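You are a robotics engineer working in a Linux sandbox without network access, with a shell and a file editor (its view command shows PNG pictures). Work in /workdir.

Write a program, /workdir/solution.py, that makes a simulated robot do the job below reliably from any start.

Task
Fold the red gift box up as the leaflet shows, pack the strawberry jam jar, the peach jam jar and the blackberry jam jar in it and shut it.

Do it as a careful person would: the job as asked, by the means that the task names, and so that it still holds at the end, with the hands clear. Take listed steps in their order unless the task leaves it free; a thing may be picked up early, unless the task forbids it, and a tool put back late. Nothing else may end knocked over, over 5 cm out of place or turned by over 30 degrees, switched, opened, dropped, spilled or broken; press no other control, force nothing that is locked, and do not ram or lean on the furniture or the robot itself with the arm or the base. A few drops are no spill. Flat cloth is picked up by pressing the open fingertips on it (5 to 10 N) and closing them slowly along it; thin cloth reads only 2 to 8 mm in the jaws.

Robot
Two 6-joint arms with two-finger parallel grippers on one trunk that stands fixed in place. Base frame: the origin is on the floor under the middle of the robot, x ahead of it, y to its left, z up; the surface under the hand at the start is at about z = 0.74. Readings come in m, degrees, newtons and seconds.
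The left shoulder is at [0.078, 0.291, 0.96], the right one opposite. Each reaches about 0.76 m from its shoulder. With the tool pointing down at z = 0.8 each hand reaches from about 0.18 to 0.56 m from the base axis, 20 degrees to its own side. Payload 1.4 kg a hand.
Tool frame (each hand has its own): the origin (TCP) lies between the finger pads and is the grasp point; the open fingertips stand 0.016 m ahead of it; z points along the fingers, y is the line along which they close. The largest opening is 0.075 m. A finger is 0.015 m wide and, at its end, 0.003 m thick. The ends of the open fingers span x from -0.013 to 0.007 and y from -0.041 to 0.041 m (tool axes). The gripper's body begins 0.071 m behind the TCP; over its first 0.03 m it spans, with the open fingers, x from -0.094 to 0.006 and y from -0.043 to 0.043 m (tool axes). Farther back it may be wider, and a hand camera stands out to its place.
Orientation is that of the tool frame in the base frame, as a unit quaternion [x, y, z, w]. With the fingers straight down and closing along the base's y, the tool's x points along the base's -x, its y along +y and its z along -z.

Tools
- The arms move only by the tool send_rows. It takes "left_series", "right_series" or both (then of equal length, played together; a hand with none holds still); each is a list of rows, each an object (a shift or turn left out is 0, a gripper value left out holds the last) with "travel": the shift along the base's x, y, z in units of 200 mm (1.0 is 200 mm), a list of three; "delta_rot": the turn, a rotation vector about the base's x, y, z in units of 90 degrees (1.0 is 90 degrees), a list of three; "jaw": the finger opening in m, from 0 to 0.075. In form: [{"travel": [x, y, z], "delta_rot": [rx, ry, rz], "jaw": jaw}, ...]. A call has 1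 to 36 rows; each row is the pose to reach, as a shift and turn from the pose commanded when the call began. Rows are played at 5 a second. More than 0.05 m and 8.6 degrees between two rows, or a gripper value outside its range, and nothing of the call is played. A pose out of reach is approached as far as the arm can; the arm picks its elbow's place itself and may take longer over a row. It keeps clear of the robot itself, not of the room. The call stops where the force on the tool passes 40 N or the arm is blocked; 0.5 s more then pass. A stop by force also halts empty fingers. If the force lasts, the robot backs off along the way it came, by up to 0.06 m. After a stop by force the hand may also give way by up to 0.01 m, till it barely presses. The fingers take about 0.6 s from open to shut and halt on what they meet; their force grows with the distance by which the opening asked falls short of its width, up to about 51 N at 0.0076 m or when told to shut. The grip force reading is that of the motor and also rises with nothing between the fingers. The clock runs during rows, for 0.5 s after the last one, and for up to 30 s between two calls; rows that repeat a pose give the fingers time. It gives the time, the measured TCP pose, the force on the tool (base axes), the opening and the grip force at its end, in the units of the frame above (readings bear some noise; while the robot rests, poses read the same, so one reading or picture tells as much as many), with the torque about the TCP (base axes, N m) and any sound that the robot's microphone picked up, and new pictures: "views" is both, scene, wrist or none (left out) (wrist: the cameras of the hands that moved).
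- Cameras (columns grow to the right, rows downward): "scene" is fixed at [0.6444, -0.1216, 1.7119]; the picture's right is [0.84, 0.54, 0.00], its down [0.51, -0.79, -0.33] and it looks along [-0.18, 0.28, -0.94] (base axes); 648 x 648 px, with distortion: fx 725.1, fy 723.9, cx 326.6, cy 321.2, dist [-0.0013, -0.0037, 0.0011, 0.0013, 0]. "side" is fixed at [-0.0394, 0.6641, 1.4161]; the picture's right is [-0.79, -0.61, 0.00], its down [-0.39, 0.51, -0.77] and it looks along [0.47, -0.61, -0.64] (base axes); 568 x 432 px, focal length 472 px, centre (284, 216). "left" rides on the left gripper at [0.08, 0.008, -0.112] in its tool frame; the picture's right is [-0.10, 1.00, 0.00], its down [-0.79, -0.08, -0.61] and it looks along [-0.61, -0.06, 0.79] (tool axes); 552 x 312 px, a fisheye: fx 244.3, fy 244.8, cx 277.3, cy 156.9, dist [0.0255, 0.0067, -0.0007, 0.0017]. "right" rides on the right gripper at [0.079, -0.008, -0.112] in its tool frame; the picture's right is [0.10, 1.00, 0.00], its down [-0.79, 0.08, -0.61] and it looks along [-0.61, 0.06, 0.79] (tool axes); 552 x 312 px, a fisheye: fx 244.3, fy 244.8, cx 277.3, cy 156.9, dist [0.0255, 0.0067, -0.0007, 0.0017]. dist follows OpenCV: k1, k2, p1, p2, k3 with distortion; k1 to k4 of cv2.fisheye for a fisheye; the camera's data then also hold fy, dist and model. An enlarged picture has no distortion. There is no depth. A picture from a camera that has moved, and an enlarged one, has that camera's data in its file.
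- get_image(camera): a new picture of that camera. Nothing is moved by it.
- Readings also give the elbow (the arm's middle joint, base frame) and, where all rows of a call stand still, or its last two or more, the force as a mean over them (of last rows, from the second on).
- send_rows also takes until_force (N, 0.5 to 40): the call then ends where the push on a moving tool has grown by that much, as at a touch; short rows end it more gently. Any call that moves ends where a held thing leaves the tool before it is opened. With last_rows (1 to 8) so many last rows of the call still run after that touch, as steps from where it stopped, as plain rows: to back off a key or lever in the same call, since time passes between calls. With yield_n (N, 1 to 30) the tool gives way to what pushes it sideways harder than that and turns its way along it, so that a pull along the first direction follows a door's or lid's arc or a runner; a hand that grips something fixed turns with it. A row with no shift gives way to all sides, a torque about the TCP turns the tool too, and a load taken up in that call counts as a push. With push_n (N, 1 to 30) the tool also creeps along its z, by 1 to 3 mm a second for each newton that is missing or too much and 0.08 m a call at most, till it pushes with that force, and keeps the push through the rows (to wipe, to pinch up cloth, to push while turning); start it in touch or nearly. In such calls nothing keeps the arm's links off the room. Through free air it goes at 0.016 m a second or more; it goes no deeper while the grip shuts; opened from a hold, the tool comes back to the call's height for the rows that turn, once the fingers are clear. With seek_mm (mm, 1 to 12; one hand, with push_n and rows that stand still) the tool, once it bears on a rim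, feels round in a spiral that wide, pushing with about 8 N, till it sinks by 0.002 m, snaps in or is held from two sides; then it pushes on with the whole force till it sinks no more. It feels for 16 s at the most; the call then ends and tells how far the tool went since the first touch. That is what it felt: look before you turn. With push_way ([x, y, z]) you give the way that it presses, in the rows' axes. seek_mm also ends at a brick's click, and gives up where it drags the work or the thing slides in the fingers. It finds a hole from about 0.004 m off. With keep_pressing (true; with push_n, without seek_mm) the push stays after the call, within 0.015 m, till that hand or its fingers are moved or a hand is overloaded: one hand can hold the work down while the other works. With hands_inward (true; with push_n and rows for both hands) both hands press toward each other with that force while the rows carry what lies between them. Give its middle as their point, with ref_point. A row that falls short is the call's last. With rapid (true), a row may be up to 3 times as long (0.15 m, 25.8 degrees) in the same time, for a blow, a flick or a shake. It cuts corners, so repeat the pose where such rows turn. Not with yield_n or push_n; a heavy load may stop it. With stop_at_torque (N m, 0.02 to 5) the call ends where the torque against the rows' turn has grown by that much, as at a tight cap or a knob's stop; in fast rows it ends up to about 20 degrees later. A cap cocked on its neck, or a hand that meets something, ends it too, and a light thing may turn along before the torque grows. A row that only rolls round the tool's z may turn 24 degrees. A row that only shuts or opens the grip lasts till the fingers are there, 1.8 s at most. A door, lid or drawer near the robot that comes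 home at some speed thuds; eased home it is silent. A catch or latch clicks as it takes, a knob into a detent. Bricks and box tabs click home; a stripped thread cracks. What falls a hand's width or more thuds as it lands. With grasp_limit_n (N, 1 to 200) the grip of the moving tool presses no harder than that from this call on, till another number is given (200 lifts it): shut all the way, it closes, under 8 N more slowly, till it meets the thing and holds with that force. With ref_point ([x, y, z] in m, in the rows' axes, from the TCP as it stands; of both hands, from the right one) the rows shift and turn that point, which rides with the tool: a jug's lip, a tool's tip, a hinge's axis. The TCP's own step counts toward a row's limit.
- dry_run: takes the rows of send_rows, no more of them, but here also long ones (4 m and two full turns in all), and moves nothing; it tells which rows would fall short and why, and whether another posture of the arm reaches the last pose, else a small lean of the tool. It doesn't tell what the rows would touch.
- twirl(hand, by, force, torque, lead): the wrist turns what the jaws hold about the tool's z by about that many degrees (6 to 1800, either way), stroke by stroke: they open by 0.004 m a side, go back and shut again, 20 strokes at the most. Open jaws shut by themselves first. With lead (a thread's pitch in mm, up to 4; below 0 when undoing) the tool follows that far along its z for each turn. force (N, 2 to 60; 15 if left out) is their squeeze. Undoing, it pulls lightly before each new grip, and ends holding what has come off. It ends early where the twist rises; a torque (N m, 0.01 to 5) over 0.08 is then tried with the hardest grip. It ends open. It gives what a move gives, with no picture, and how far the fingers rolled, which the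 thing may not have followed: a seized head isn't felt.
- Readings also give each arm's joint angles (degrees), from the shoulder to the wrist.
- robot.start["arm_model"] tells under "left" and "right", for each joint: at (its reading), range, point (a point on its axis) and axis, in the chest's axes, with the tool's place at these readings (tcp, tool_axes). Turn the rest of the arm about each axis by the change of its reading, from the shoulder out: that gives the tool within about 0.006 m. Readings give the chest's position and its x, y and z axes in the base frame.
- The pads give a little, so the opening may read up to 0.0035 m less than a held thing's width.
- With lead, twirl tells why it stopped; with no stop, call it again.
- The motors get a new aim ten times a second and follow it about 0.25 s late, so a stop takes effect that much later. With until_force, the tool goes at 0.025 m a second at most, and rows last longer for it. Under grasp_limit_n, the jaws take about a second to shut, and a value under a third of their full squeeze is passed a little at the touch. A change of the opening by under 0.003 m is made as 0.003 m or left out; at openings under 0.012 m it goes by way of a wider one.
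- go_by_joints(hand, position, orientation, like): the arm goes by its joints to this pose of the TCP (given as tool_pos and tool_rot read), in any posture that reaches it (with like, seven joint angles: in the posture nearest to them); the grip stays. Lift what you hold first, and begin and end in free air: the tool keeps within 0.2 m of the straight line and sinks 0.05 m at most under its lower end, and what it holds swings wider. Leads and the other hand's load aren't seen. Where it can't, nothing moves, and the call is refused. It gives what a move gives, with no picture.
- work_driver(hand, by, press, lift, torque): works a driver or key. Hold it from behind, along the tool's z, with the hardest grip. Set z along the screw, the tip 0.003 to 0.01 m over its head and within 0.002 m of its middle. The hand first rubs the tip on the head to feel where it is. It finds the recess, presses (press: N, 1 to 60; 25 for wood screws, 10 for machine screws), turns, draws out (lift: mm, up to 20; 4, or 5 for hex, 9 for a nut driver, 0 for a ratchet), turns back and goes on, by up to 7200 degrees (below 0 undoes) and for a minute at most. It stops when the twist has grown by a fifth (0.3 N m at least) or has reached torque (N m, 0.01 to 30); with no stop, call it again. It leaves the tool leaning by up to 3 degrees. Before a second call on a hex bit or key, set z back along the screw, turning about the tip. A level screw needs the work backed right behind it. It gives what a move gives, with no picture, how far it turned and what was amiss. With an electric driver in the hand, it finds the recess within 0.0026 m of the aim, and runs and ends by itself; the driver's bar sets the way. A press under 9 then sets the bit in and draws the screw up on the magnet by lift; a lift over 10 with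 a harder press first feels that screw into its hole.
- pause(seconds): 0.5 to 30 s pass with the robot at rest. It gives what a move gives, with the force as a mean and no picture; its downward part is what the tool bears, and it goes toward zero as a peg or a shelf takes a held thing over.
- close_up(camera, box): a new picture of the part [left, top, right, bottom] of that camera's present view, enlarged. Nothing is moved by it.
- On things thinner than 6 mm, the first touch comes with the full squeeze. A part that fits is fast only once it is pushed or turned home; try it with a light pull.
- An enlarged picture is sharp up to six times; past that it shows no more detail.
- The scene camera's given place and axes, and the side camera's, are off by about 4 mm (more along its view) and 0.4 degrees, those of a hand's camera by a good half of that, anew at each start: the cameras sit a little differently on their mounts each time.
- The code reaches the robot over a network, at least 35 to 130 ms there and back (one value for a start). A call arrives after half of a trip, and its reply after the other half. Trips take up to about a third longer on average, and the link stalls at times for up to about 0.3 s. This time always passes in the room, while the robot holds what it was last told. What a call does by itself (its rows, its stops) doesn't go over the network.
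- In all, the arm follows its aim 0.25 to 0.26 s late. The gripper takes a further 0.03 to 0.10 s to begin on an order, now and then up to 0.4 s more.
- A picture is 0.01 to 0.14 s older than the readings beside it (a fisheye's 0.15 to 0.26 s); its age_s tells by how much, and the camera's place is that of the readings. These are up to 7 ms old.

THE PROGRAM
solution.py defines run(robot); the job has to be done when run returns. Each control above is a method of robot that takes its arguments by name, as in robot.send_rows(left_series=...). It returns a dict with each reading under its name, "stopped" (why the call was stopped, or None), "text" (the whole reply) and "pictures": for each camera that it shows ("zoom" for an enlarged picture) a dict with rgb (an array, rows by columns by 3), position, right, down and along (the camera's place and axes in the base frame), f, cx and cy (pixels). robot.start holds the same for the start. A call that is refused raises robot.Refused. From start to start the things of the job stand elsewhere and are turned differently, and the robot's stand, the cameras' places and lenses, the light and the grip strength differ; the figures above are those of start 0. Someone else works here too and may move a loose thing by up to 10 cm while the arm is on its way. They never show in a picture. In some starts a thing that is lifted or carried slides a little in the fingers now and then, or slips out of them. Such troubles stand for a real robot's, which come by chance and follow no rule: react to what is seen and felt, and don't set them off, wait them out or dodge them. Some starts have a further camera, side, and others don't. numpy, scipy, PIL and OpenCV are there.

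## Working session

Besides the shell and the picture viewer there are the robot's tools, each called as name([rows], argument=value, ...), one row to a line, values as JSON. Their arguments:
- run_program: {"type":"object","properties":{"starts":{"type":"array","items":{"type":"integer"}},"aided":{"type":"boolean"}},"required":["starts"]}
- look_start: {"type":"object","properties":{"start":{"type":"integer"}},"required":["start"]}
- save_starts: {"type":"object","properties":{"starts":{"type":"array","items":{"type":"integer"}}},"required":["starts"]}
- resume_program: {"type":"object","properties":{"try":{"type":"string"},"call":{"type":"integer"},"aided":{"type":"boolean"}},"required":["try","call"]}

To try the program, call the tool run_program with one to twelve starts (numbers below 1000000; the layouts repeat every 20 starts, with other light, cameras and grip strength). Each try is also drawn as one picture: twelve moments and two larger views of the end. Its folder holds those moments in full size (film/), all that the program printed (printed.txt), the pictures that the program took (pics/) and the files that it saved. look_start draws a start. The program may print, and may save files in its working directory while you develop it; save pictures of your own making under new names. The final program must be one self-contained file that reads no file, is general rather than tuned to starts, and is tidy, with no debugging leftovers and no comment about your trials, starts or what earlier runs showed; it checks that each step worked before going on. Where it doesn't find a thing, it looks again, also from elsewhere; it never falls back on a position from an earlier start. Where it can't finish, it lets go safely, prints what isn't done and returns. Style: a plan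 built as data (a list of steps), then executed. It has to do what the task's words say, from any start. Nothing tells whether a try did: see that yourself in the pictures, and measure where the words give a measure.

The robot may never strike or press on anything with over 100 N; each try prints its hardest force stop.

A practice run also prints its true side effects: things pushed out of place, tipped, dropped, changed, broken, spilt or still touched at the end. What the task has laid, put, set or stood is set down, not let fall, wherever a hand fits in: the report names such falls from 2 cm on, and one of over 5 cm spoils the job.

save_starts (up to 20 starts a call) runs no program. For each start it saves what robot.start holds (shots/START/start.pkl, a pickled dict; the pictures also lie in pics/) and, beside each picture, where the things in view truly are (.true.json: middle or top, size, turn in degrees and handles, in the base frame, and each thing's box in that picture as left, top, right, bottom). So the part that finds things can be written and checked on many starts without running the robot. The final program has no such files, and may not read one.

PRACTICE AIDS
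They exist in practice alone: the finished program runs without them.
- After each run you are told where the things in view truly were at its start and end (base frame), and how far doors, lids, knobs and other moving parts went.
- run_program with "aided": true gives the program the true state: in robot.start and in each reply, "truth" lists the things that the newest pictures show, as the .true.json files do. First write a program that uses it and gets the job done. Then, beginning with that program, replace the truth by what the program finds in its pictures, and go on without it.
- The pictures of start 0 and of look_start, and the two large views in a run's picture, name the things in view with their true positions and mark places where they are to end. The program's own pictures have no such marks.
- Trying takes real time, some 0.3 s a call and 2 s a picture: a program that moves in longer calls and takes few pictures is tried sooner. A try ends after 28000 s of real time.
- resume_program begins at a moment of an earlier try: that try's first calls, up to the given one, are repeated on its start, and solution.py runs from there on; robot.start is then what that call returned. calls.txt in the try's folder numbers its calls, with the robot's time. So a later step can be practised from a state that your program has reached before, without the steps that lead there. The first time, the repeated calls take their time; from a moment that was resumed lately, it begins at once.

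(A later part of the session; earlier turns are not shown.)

```bash
cd /workdir; ls; wc -l dev/*.py
```

```text
dev
pics
runs
shots
solution.py
start0
   93 dev/arm.py
   48 dev/box.py
   45 dev/dry.py
   38 dev/e1.py
   16 dev/e10.py
   14 dev/e11.py
   20 dev/e12.py
   20 dev/e13.py
   21 dev/e14.py
   16 dev/e15.py
   16 dev/e16.py
   17 dev/e17.py
    6 dev/e18.py
   14 dev/e19.py
   18 dev/e2.py
   15 dev/e20.py
    1 dev/e21.py
    9 dev/e22.py
   25 dev/e3.py
   19 dev/e4.py
   23 dev/e5.py
   16 dev/e6.py
   15 dev/e7.py
    6 dev/e8.py
   18 dev/e9.py
   64 dev/head.py
  120 dev/lib.py
   17 dev/mont.py
  123 dev/prim.py
   48 dev/push.py
  921 total
```

```bash
cd /workdir; cat dev/lib.py dev/box.py
```

```text
import numpy as np, cv2, pickle
from scipy.spatial.transform import Rotation as Rot
from scipy.optimize import least_squares
np.set_printoptions(precision=4,suppress=True,linewidth=200)
TABLE=0.74
def unit(v):
    v=np.asarray(v,float); return v/np.linalg.norm(v)
def rot(axis,deg):
    a=np.radians(deg); x,y,z=axis
    K=np.array([[0,-z,y],[z,0,-x],[-y,x,0.]])
    return np.eye(3)+np.sin(a)*K+(1-np.cos(a))*K@K
def pose(R=np.eye(3),p=(0,0,0)):
    T=np.eye(4); T[:3,:3]=R; T[:3,3]=p; return T
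def apply(T,X):
    return np.asarray(X,float)@T[:3,:3].T+T[:3,3]
inv=np.linalg.inv
def rvec(R): return Rot.from_matrix(R).as_rotvec()
def rmat(v): return Rot.from_rotvec(v).as_matrix()
class Chain:
    def __init__(s,start,side):
        m=start['arm_model'][side]; k=[0,1,3,4,5,6]
        C=np.array(start['chest axes']).T; c=np.array(start['chest position'])
        s.q0=np.array(m['at'])[k]; s.lim=np.array(m['range'])[k]
        s.pt=np.array(m['point'])[k]@C.T+c; s.ax=np.array([unit(C@a) for a in np.array(m['axis'])[k]])
        s.T0=pose(Rot.from_matrix(C@np.array(m['tool_axes']).T).as_matrix(),C@m['tcp']+c)
    def fk(s,q,full=False):
        R=np.eye(3); p=np.zeros(3); P=[];A=[]
        for pt,ax,d in zip(s.pt,s.ax,q-s.q0):
            P.append(R@pt+p); A.append(R@ax)
            Q=rot(ax,d); p=p+R@(pt-Q@pt); R=R@Q
        T=pose(R,p)@s.T0
        return (T,np.array(P),np.array(A)) if full else T
    def jac(s,q):
        T,P,A=s.fk(q,True)
        return T,np.vstack([np.cross(A,T[:3,3]-P).T,A.T])
    def ik(s,G,q=None,n=40):
        q=np.array(s.q0 if q is None else q,float)
        W=np.array([1,1,1,.2,.2,.2])
        for _ in range(n):
            T,J=s.jac(q); e=np.r_[G[:3,3]-T[:3,3],rvec(G[:3,:3]@T[:3,:3].T)]*W
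            if np.linalg.norm(e)<2e-5: break
            J=J*W[:,None]; d=np.degrees(np.linalg.solve(J.T@J+1e-5*np.eye(6),J.T@e))
            q=np.clip(q+d*min(1,25/max(abs(d))),s.lim[:,0],s.lim[:,1])
        return q,np.linalg.norm(e)
    def posture(s,G):
        """closed-form joint angles for a tool pose; None out of reach"""
        up=np.array([0,0,1.]); r0=np.cross(s.ax[1],up); r0*=np.sign(r0@(s.pt[3]-s.pt[0])); n0=np.cross(up,r0); z0=s.T0[:3,2]
        W0=s.pt[5]+s.ax[5]*((s.pt[4]-s.pt[5])@s.ax[5]); W=apply(G@inv(s.T0),W0); z=G[:3,2]
        plane=lambda v,r:complex(v@r,-v[2])
        r=unit((W-s.pt[0])*[1,1,0]); n=np.cross(up,r)
        a,b,w=(plane(v,r0) for v in (s.pt[2]-s.pt[1],s.pt[3]-s.pt[2],W0-s.pt[3]))
        hand=plane(z,r)/abs(plane(z,r))*abs(w); D=plane(W-s.pt[0],r)-plane(s.pt[1]-s.pt[0],r0)-hand
        k=(abs(a)**2+abs(D)**2-abs(b)**2)/(2*abs(a)*abs(D))
        if abs(k)>=1: return None
        A=D/abs(D)*abs(a)*np.exp(-1j*np.arccos(k)); t=np.angle([A/a,(D-A)/b,hand/w])
        d=np.degrees([np.arctan2(r@n0,r@r0),t[0],t[1]-t[0],t[2]-t[1],np.arcsin(z0@n0)-np.arcsin(np.clip(z@n,-1,1)),0])
        sign=np.sign((s.ax*[up,n0,n0,n0,np.cross(W0-s.pt[3],n0)*-1,z0]).sum(1)); d*=sign
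        X=s.fk(s.q0+d)[:3,:3].T@G[:3,:3]; d[5]=sign[5]*np.degrees(np.arctan2(X[1,0],X[0,0]))
        mid=s.lim.mean(1); return (s.q0+d-mid+180)%360-180+mid
    def margin(s,q): return -99 if q is None else min((q-s.lim[:,0]).min(),(s.lim[:,1]-q).min())
def tool(z,x):
    z=unit(z); x=unit(np.asarray(x,float)-z*(z@x)); return np.c_[x,np.cross(z,x),z]
def readT(r,side): return pose(Rot.from_quat(r[side+'_tool_rot']).as_matrix(),r[side+'_tool_pos'])
def readq(r,side): return np.array(r[side+'_joint angles'])[[0,1,3,4,5,6]]
def camT(p): return pose(Rot.from_matrix(np.c_[p['right'],p['down'],p['along']]).as_matrix(),p['position'])
def project(p,X,T=None):
    T=camT(p) if T is None else T
    d=(np.atleast_2d(X)-T[:3,3])@T[:3,:3]; k=p.get('dist')
    if p.get('model')=='fisheye':
        r=np.hypot(d[:,0],d[:,1])+1e-12; t=np.arctan2(r,d[:,2]); t2=t*t
        xy=d[:,:2]*(t*(1+t2*(k[0]+t2*(k[1]+t2*(k[2]+t2*k[3]))))/r)[:,None]
    else:
        xy=d[:,:2]/np.maximum(d[:,2:],1e-3)
        if k is not None:
            x,y=xy.T; r2=np.minimum(x*x+y*y,2); g=1+r2*(k[0]+r2*k[1])
            xy=np.c_[x*g+2*k[2]*x*y+k[3]*(r2+2*x*x),y*g+k[2]*(r2+2*y*y)+2*k[3]*x*y]
    return xy*[p['f'],p.get('fy',p['f'])]+[p['cx'],p['cy']]
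HALF=np.array([(0,245.2),(52.4,245.2),(61.3,243.6),(68.3,238.8),(73,231.8),(74.6,223),(74.6,194.6),(80,194.4),(80,187.2),(127.9,170.2),(127.9,145.2),(120,134.5),(112,125.5),(103.5,117.8),(95.5,112.2),(87,108.6),(80,107.2),(80,104.7),(87.6,104.6),(87.8,102.2),(104.6,101.1),(129.4,86.5),(129.4,53.9),(125.4,49.8),(88,49.8),(88,47),(90.7,46.8),(96,47.8),(149.3,47.8),(149.3,43.7),(155.7,43.7),(211,40.7),(211,10),(214,8.2),(214,-8.2),(211,-10),(211,-40.7),(155.7,-43.7),(149.3,-43.7),(149.3,-47.8),(96,-47.8),(90.7,-46.8),(88,-47),(88,-49.8),(125.4,-49.8),(129.4,-53.9),(129.4,-86.5),(104.6,-101.1),(87.8,-102.2),(87.6,-104.2),(11,-104.2),(9.3,-99),(5.4,-95),(0,-93.4)])/1000
OUT=np.vstack([HALF,(HALF*[-1,1])[-2:0:-1]])
def boxT(truth):
    b=[t for t in truth if t['name']=='red gift box'][0]
    return pose(rot((0,0,1),b['yaw']),[b['centre'][0],b['centre'][1],TABLE])
def angles(truth):
    return {t['name'][13:]:t['now'] for t in truth if 'now' in t}
def between(A,B,t):
    return pose(rmat(t*rvec(B[:3,:3]@A[:3,:3].T))@A[:3,:3],A[:3,3]+t*(B[:3,3]-A[:3,3]))
def steps(A,B,v=0.03,w=7):
    n=int(np.ceil(max(np.linalg.norm(B[:3,3]-A[:3,3])/v,np.degrees(np.linalg.norm(rvec(B[:3,:3]@A[:3,:3].T)))/w,1e-6)))
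    return [between(A,B,(i+1)/n) for i in range(n)]
def row(C,T,jaw=None):
    r={'travel':list((T[:3,3]-C[:3,3])/0.2),'delta_rot':list(rvec(T[:3,:3]@C[:3,:3].T)/(np.pi/2))}
    if jaw is not None: r['jaw']=float(jaw)
    return r
def strip(r): return {k:v for k,v in r.items() if k!='pictures'}
def outline_samples(step=0.004,z=0.0012):
    P=[];D=[]
    for a,b in zip(OUT,np.roll(OUT,-1,0)):
        L=np.linalg.norm(b-a)
        if L<0.007: continue
        n=max(1,int((L-0.003)/step))
        for t in (np.arange(n)+0.5)/n:
            X=a+(b-a)*(0.0015+t*(L-0.003))/L
            if 0.044<abs(X[1])<0.052 and 0.085<abs(X[0])<0.131: continue
            P.append([*X,z]); D.append([*(b-a)/L,0])
    return np.array(P),np.array(D)
def twist(x): return pose(rmat(x[3:6]),x[:3])
def gauss_newton(f,x,scale,prior,n=5,x0=0):
    x=np.array(x,float); prior=np.asarray(prior,float)
    for _ in range(n):
        r=f(x); J=np.array([(f(x+d)-r)/1e-5 for d in np.eye(len(x))*1e-5]).T
        w=1/(1+(r/scale)**2)/scale**2
        H=J.T@(J*w[:,None])+np.diag(prior**-2)
        x=x-np.linalg.solve(H,J.T@(w*r)+(x-x0)/prior**2)
    return x,f(x),inv(H)
def gravity(T,P,A):
    c=np.array([(P[1]+P[2])/2,(P[2]+P[3])/2,(P[3]+P[4])/2,P[5],apply(T,[-0.035,0,-0.11])]); m=np.array([1.47,0.98,0.47,0.4,0.7])*9.81
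    out=np.zeros(6)
    for j in range(1,6):
        s=(m[j-1:,None]*(c[j-1:]-P[j])).sum(0); out[j]=A[j][1]*s[0]-A[j][0]*s[1]
    return out
def both(half): return half+[(-x,y) for x,y in half[::-1] if x]
def ends(half): return half+[(x,-y) for x,y in half[::-1]]
EAR=[(87.4,49.8),(125.4,49.8),(129.4,53.9),(129.4,86.5),(104.6,101.1),(87.4,102.2)]
# name: parent, a point of the crease, its axis, outline in the flat blank (mm)
PANELS={'base':(None,(0,0),(1,0),both([(90.7,-46.6),(90.7,46.6)])),
 'front':('base',(0,-46.6),(-1,0),both([(0,-93.4),(5.4,-95),(9.3,-99),(11,-104.2),(87.5,-104.2),(87.5,-46.6)])),
 'back':('base',(0,46.6),(1,0),both([(87.5,46.6),(87.5,104.4)])),
 'lid':('back',(0,104.4),(1,0),both([(80,104.4),(80,194.6)])),
 'tuck':('lid',(0,194.6),(1,0),both([(74.6,194.6),(74.6,223),(73,231.8),(68.3,238.8),(61.3,243.6),(52.4,245.2)]))}
for e,s in (('L',-1),('R',1)):
    for n,parent,x,outline in (('ear_f','front',87.4,[(x,-y) for x,y in EAR]),('ear_b','back',87.4,EAR),
        ('wing','lid',79.4,[(79.4,107.2),(87,108.6),(95.5,112.2),(103.5,117.8),(112,125.5),(120,134.5),(127.9,145.2),(127.9,170.2),(79.4,187.3)]),
        ('outer','base',90.7,ends([(90.7,46.8),(96,47.8),(149.2,47.8)])),('top','outer'+e,149.2,ends([(149.2,43.7),(155.7,43.7)])),
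        ('inner','top'+e,155.7,ends([(155.7,43.7),(211,40.7),(211,10),(214,8.2)]))):
        PANELS[n+e]=(parent,(s*x,0),(0,-s),[(s*a,b) for a,b in outline])
def frames(ang,B=np.eye(4)):
    F={}
    for n,(parent,p,ax,_) in PANELS.items():
        R=rot((*ax,0),ang.get(n,0)); p=np.array([*p,1.5])/1000
        F[n]=F.get(parent,B)@pose(R,p-R@p)
    return F
def polygon(n): return np.array([(*p,1.5) for p in PANELS[n][3]])/1000
TN={'front wall':'front','back wall':'back','lid':'lid','tuck flap':'tuck'}
for e,w in (('L','left'),('R','right')):
    TN.update({f'{w} front ear':'ear_f'+e,f'{w} back ear':'ear_b'+e,f'{w} lid wing':'wing'+e,f'{w} outer wall':'outer'+e,f'{w} wall top':'top'+e,f'{w} inner wall':'inner'+e})
def line(*pts,step=6):
    return np.vstack([np.linspace(a,b,int(np.linalg.norm(np.subtract(b,a))/step)+2) for a,b in zip(pts,pts[1:])])
def hand_points(gap):
    g=gap*500; P=[]
    for s in (-1,1):
        for prof in ([(16,0),(-15,0),(-32,2),(-50,4),(-68,4)],[(16,2.5),(-10,7),(-32,18),(-50,27),(-68,27)]):
            back=[-6,-38 if prof[1][0]==-15 else -32,-55,-94,-94]
            for t in np.linspace(0,1,7):
                P.append(line(*[(6+t*(b-6),s*(g+w),z) for (z,w),b in zip(prof,back)]))
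    for z in (-64,-86): P.append(line((6,44,z),(6,-44,z),(-94,-44,z),(-94,44,z),(6,44,z)))
    for a in np.arange(0,6.28,0.5): P.append(line((-44+29*np.cos(a),29*np.sin(a),-86),(-44+29*np.cos(a),29*np.sin(a),-200),step=12))
    P.append(line((-15,0,-123),(75,0,-123)))
    P.append(np.array([(85+x,y,-121+z) for x,z in ((15,0),(-15,0),(0,15),(0,-15)) for y in (-19,0,19)]))
    return np.vstack(P)/1000
def clearance(X,ang,B,skip=()):
    out={'table':(X[:,2]-TABLE).min()}
    for n,T in frames(ang,B).items():
        if n in skip: continue
        Y=apply(inv(T),X); poly=polygon(n)[:,:2]; a=poly; d=np.roll(poly,-1,0)-a; v=Y[:,None,:2]-a
        t=np.clip((v*d).sum(2)/(d*d).sum(1),0,1); e=np.linalg.norm(v-t[...,None]*d,axis=2).min(1)
        inside=(((v[...,1]>0)!=(v[...,1]>d[:,1]))&(v[...,0]<d[:,0]*v[...,1]/np.where(d[:,1]==0,1e-9,d[:,1]))).sum(1)%2==1
        out[n]=np.hypot(np.where(inside,0,e),Y[:,2]-0.0015).min()-0.0015
    return out
```

```bash
cd /workdir; cat dev/arm.py dev/head.py
```

```text
PRIOR=np.r_[[.008]*3,[.02]*3,[.035]*6,np.radians([.08,.1,.8,.8,.8]),np.radians([.15]*6),[.002]*3,[.015]*3]
KP=np.array([80,80,80,10,10,10.])
TIP=np.array([0,0,0.016]); FREE=np.zeros(6)
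class Arm:
    def __init__(s,start,side):
        s.side=side; s.ch=Chain(start,side); s.cal=np.zeros(len(PRIOR)); s.cmd=readT(start,side); s.q=readq(start,side); s.dir=np.zeros(6)
        s.mount=inv(s.cmd)@camT(start['pictures'][side]); s.jaw=0.075; s.W=FREE; s.goal=s.q.copy(); s.bias=np.zeros(6)
    def true(s,q,d=None,cal=None,W=FREE):
        c=s.cal if cal is None else cal; d=s.dir if d is None else d
        g=gravity(*s.ch.fk(q,True))-[0,8,5,0,0,0]
        if W.any(): g=g-s.ch.jac(q)[1].T@W
        T=s.ch.fk(q+np.degrees(c[6:12]+np.r_[0,c[12:17]*g[1:]]+c[17:23]*d))
        o=pose(p=s.ch.pt[0])
        return o@twist(c[:6])@inv(o)@T@twist(c[23:29])
    def solve(s,G,q,d=None,W=FREE):
        for _ in range(3):
            q,e=s.ch.ik(G@inv(s.true(q,d,W=W))@s.ch.fk(q),q)
        return q,e
    def band(s,q,tau=0):
        g=abs(gravity(*s.ch.fk(q,True))-tau)
        return np.array([.35,.1,.1,.43,.54,.68])+g*[0,.125,.185,.78,.9,.7]
    def command(s,q,d,W):
        tau=s.ch.jac(q)[1].T@W
        return s.ch.fk(q+d*s.band(q,tau)+s.bias+np.degrees(tau/KP))
    def plan(s,poses):
        q=s.goal; d=s.dir.copy(); out=[]
        for G,W in poses:
            n,e=s.solve(G,q,d,W)
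            if e>1e-3: print('IK miss',s.side,e,n); raise SystemError('ik')
            d=np.clip(d+(n-q)/0.12,-1,1); q=n
            out.append((s.command(q,d,W),q,d,W))
        return out
    def update(s,r):
        s.q=s.ch.ik(readT(r,s.side),readq(r,s.side),4)[0]
    @property
    def T(s): return s.true(s.q,W=s.W)
    @property
    def aim(s): return s.true(s.goal,W=s.W)
def at(tip,R,pt=TIP): return pose(R,np.asarray(tip)-R@pt)
def lean(toward,tilt,cam):
    h=unit([toward[0],toward[1],0]); Q=rot(np.cross(h,(0,0,1)),tilt)
    return Q@tool((0,0,-1),[cam[0],cam[1],0])
class Ctl:
    def __init__(s,robot,start):
        s.moved=[]; s.robot=robot; s.arm={h:Arm(start,h) for h in ('left','right')}; s.last=robot.start
    def travel(s,h,G,jaw={},**kw):
        a=s.arm[h]; q=a.ch.posture(G); assert a.ch.margin(q)>0,q
        q=a.solve(G,q)[0]; n=int(abs(q-a.goal).max()/5)+1; a.bias=np.zeros(6)
        return s.move({h:[a.true(a.goal+(q-a.goal)*(i+1)/n) for i in range(n-1)]+[G]},jaw,v=0.04,w=7.5,**kw)
    def servo(s,h,n=5,tol=0.0008):
        a=s.arm[h]
        for k in range(n):
            e=a.goal-a.q; D=inv(a.aim)@a.T
            if np.linalg.norm(apply(D,TIP)-TIP)<tol and np.linalg.norm(rvec(D[:3,:3]))<tol/0.12: break
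            off=abs(e)>0.06; same=e*a.dir>0
            a.bias=np.clip(a.bias+e*(off&same),-1,1); a.dir=np.where(off,np.sign(e),a.dir)
            s.play({h:[(a.command(a.goal,a.dir,a.W),a.goal,a.dir,a.W)]*2})
    def move(s,paths,jaw={},v=0.02,w=5,settle=2,**kw):
        P={}
        for h,path in paths.items():
            a=s.arm[h]; T=a.aim; seq=[]; W0=a.W
            for G in path:
                G,W=G if isinstance(G,tuple) else (G,FREE)
                S=steps(T,G,v,w); S+=[G]*(int(np.linalg.norm((W-W0)[:3])/2.5)-len(S))
                seq+=[(X,W0+(W-W0)*(i+1)/len(S)) for i,X in enumerate(S)]; T=G; W0=W
            P[h]=seq
        n=max(map(len,P.values()))+settle
        P={h:s.arm[h].plan(seq+[seq[-1]]*(n-len(seq))) for h,seq in P.items()}
        for h in jaw: s.arm[h].jaw=jaw[h]
        return s.play(P,**kw)
    def play(s,P,**kw):
        rows={h:[] for h in P}; C={h:s.arm[h].cmd for h in P}
        for now in zip(*P.values()):
            k=max(len(steps(C[h],x[0],0.045,8)) for h,x in zip(P,now))
            for h,x in zip(P,now):
                rows[h]+=[(between(C[h],x[0],(j+1)/k),*x[1:]) for j in range(k)]; C[h]=x[0]
        P=rows; n=len(P[h])
        for i in range(0,n,36):
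            r=s.robot.send_rows(**{h+'_series':[row(s.arm[h].cmd,T,s.arm[h].jaw) for T,*_ in P[h][i:i+36]] for h in P},**kw)
            for h in P:
                a=s.arm[h]; a.cmd,a.goal,a.dir,a.W=P[h][i:i+36][-1]
            for a in s.arm.values(): a.update(r)
            odd=[k for k in r if 'out of reach' in k]
            for k in r:
                if not k.startswith(('left_','right_','chest','arm_m','left joints','right joints')) and k not in ('stopped','text','clock','pictures','truth'): print('   KEY',k,str(r[k])[:150])
            if r['stopped'] and 'left the tool' in r['stopped']:
                print('(left the tool)')
                for h in P: s.arm[h].cmd=readT(r,h)
                k=i+int(r['stopped'].split('row ')[1].split()[0].strip(':'))-1
                return s.play({h:P[h][min(k,n-1):] for h in P},**kw)
            if r['stopped'] or odd: print('ODD',r['stopped'],[r[k] for k in odd]); raise SystemError('odd')
        s.last=r; s.moved=list(P)
        return r
class S: pass
def setup(robot):
    global c,L,R,rb
    rb=robot; c=Ctl(robot,pickle.load(open('/workdir/shots/10/start.pkl','rb'))); cal=pickle.load(open('/workdir/dev/cal10.pkl','rb'))
    for h in cal: c.arm[h].cal=cal[h]
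    L,R=c.arm['left'],c.arm['right']; S.ang={n:0 for n in PANELS}; S.k=0; S.B=None
    if robot.start['clock']>0:
        import os; f=key(robot.start); f=f if os.path.exists(f) else '/workdir/dev/state/%.1f.pkl'%robot.start['clock']
        st=pickle.load(open(f,'rb'))
        for h in c.arm: c.arm[h].__dict__.update(st[h])
        S.ang=st['ang']; S.B=st['B']
    else: see(robot.start['truth']); S.B=S.now
def key(r): return '/workdir/dev/state/%.1f_%.0f.pkl'%(r['clock'],sum(r['left_joint angles'])+sum(r['right_joint angles']))
def mark(n=''):
    r=rb.pause(seconds=0.5); c.last=r
    for a in c.arm.values(): a.update(r)
    st={h:{k:v for k,v in a.__dict__.items() if k!='ch'} for h,a in c.arm.items()}; st.update(ang=S.ang,B=S.B)
    pickle.dump(st,open(key(r),'wb')); print('MARK',n,'clock',r['clock'])
def see(t):
    S.ang.update({TN[k]:v for k,v in angles(t).items()})
    b=[x for x in t if x['name']=='red gift box']
    if b: S.now=boxT(t); S.z=(round((b[0]['centre'][2]-TABLE)*1e3),b[0]['tilt'])
def P(x,y,z,o,F=None,pt=TIP):
    T=at(apply(S.B,np.array([x,y,z])/1000),S.B[:3,:3]@o,pt)
    if F is None: return T
    F=S.B[:3,:3]@np.array(F,float); return T,np.r_[F,np.cross(T[:3,:3]@pt,F)]
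def rep(n,pic=None,pt=TIP,sync=False):
    r=c.last; old=dict(S.ang)
    for cam in (pic or '').split():
        r2=rb.get_image(camera=cam); cv2.imwrite(f'p{S.k:02d}_{n}_{cam}.png',r2['pictures'][cam]['rgb'][:,:,::-1]); see(r2['truth'])
    if not pic: see(r['truth'])
    S.k+=1; D=inv(S.B)@S.now; i=lambda v:','.join('%.0f'%x for x in v)
    print(n,*[f"{h[0]}({i(apply(inv(S.now)@c.arm[h].T,pt if h==c.moved[0] else TIP)*1e3)}) F({i(S.B[:3,:3].T@r[h+'_wrist_force'])}) g{r[h+'_finger_gap']*1e3:.1f}" for h in c.moved],*[f'{k}={v:.1f}' for k,v in S.ang.items() if abs(v-old.get(k,0))>0.4],'box',i([*D[:2,3]*1e3,np.degrees(np.arctan2(D[1,0],D[0,0])),*S.z]),r.get('sound') or r.get('heard') or '')
    if sync: S.B=S.now
def zoom(n,h,pt,half=26):
    p=rb.start['pictures'].get(h) or pickle.load(open('/workdir/shots/10/start.pkl','rb'))['pictures'][h]; u=project(p,pt,c.arm[h].mount)[0]
    if hasattr(rb,'close_up'):
        z=rb.close_up(camera=h,box=[int(u[0]-half),int(u[1]-half),int(u[0]+half),int(u[1]+half)])['pictures']['zoom']
        cv2.imwrite(f'z{S.k:02d}_{n}.png',z['rgb'][:,:,::-1])
def check(h,G,gap,ang=None,skip=()):
    a=c.arm[h]; G=G[0] if isinstance(G,tuple) else G; q=a.ch.posture(G); e=a.ch.margin(q)<0
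    d=clearance(apply(G,hand_points(gap)),S.ang if ang is None else ang,S.B,skip)
    print('  check',h,q is not None and q.round(),'MISS' if e>1e-3 else '',{k:round(v*1e3) for k,v in d.items() if v<0.012},'xmin %.2f'%apply(G,hand_points(gap))[:,0].min())

from scipy.spatial.distance import cdist
def body(h,G,gap):
    a=c.arm[h]; q=a.ch.posture(G)
    if q is None: return None
    T,J,A=a.ch.fk(q,True); H=apply(G,hand_points(gap)[::2]); K=np.vstack([np.linspace(u,v,8) for u,v in zip([J[1],J[2],J[3],J[4]],[J[2],J[3],J[4],J[5]])])
    return np.vstack([H,K]),np.r_[np.zeros(len(H)),np.full(len(K),0.04)],q
def audit(h,path,gap,other=None,angs=None,skip=()):
    o='left' if h=='right' else 'right'; O=body(o,c.arm[o].aim if other is None else other[0],c.arm[o].jaw if other is None else other[1]); w={}
    for i,G in enumerate(path):
        G=G[0] if isinstance(G,tuple) else G; g=gap[i] if np.ndim(gap) else gap; b=body(h,G,g)
        if b is None: print('  check',h,i,'unreachable'); continue
        X,r,q=b; d=clearance(X[r==0],{**S.ang,**(angs[i] if angs else {})},S.B,skip); d['joints']=c.arm[h].ch.margin(q)/1e3
        d['arms']=(cdist(X,O[0])-r[:,None]-O[1]).min(); d['mount']=(np.hypot(np.maximum(X[:,0]-0.15,0),np.maximum(X[:,2]-0.93,0))-r)[:-32].min()
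        for k,v in d.items():
            if v<w.get(k,(1,))[0]: w[k]=(v,i)
    print('  check',h,{k:(round(v*1e3),i) for k,(v,i) in w.items() if v<0.008 or k in('arms','joints','mount')})
def run(robot):
    setup(robot)
    try: main()
    except SystemError: print('ABORT')
```

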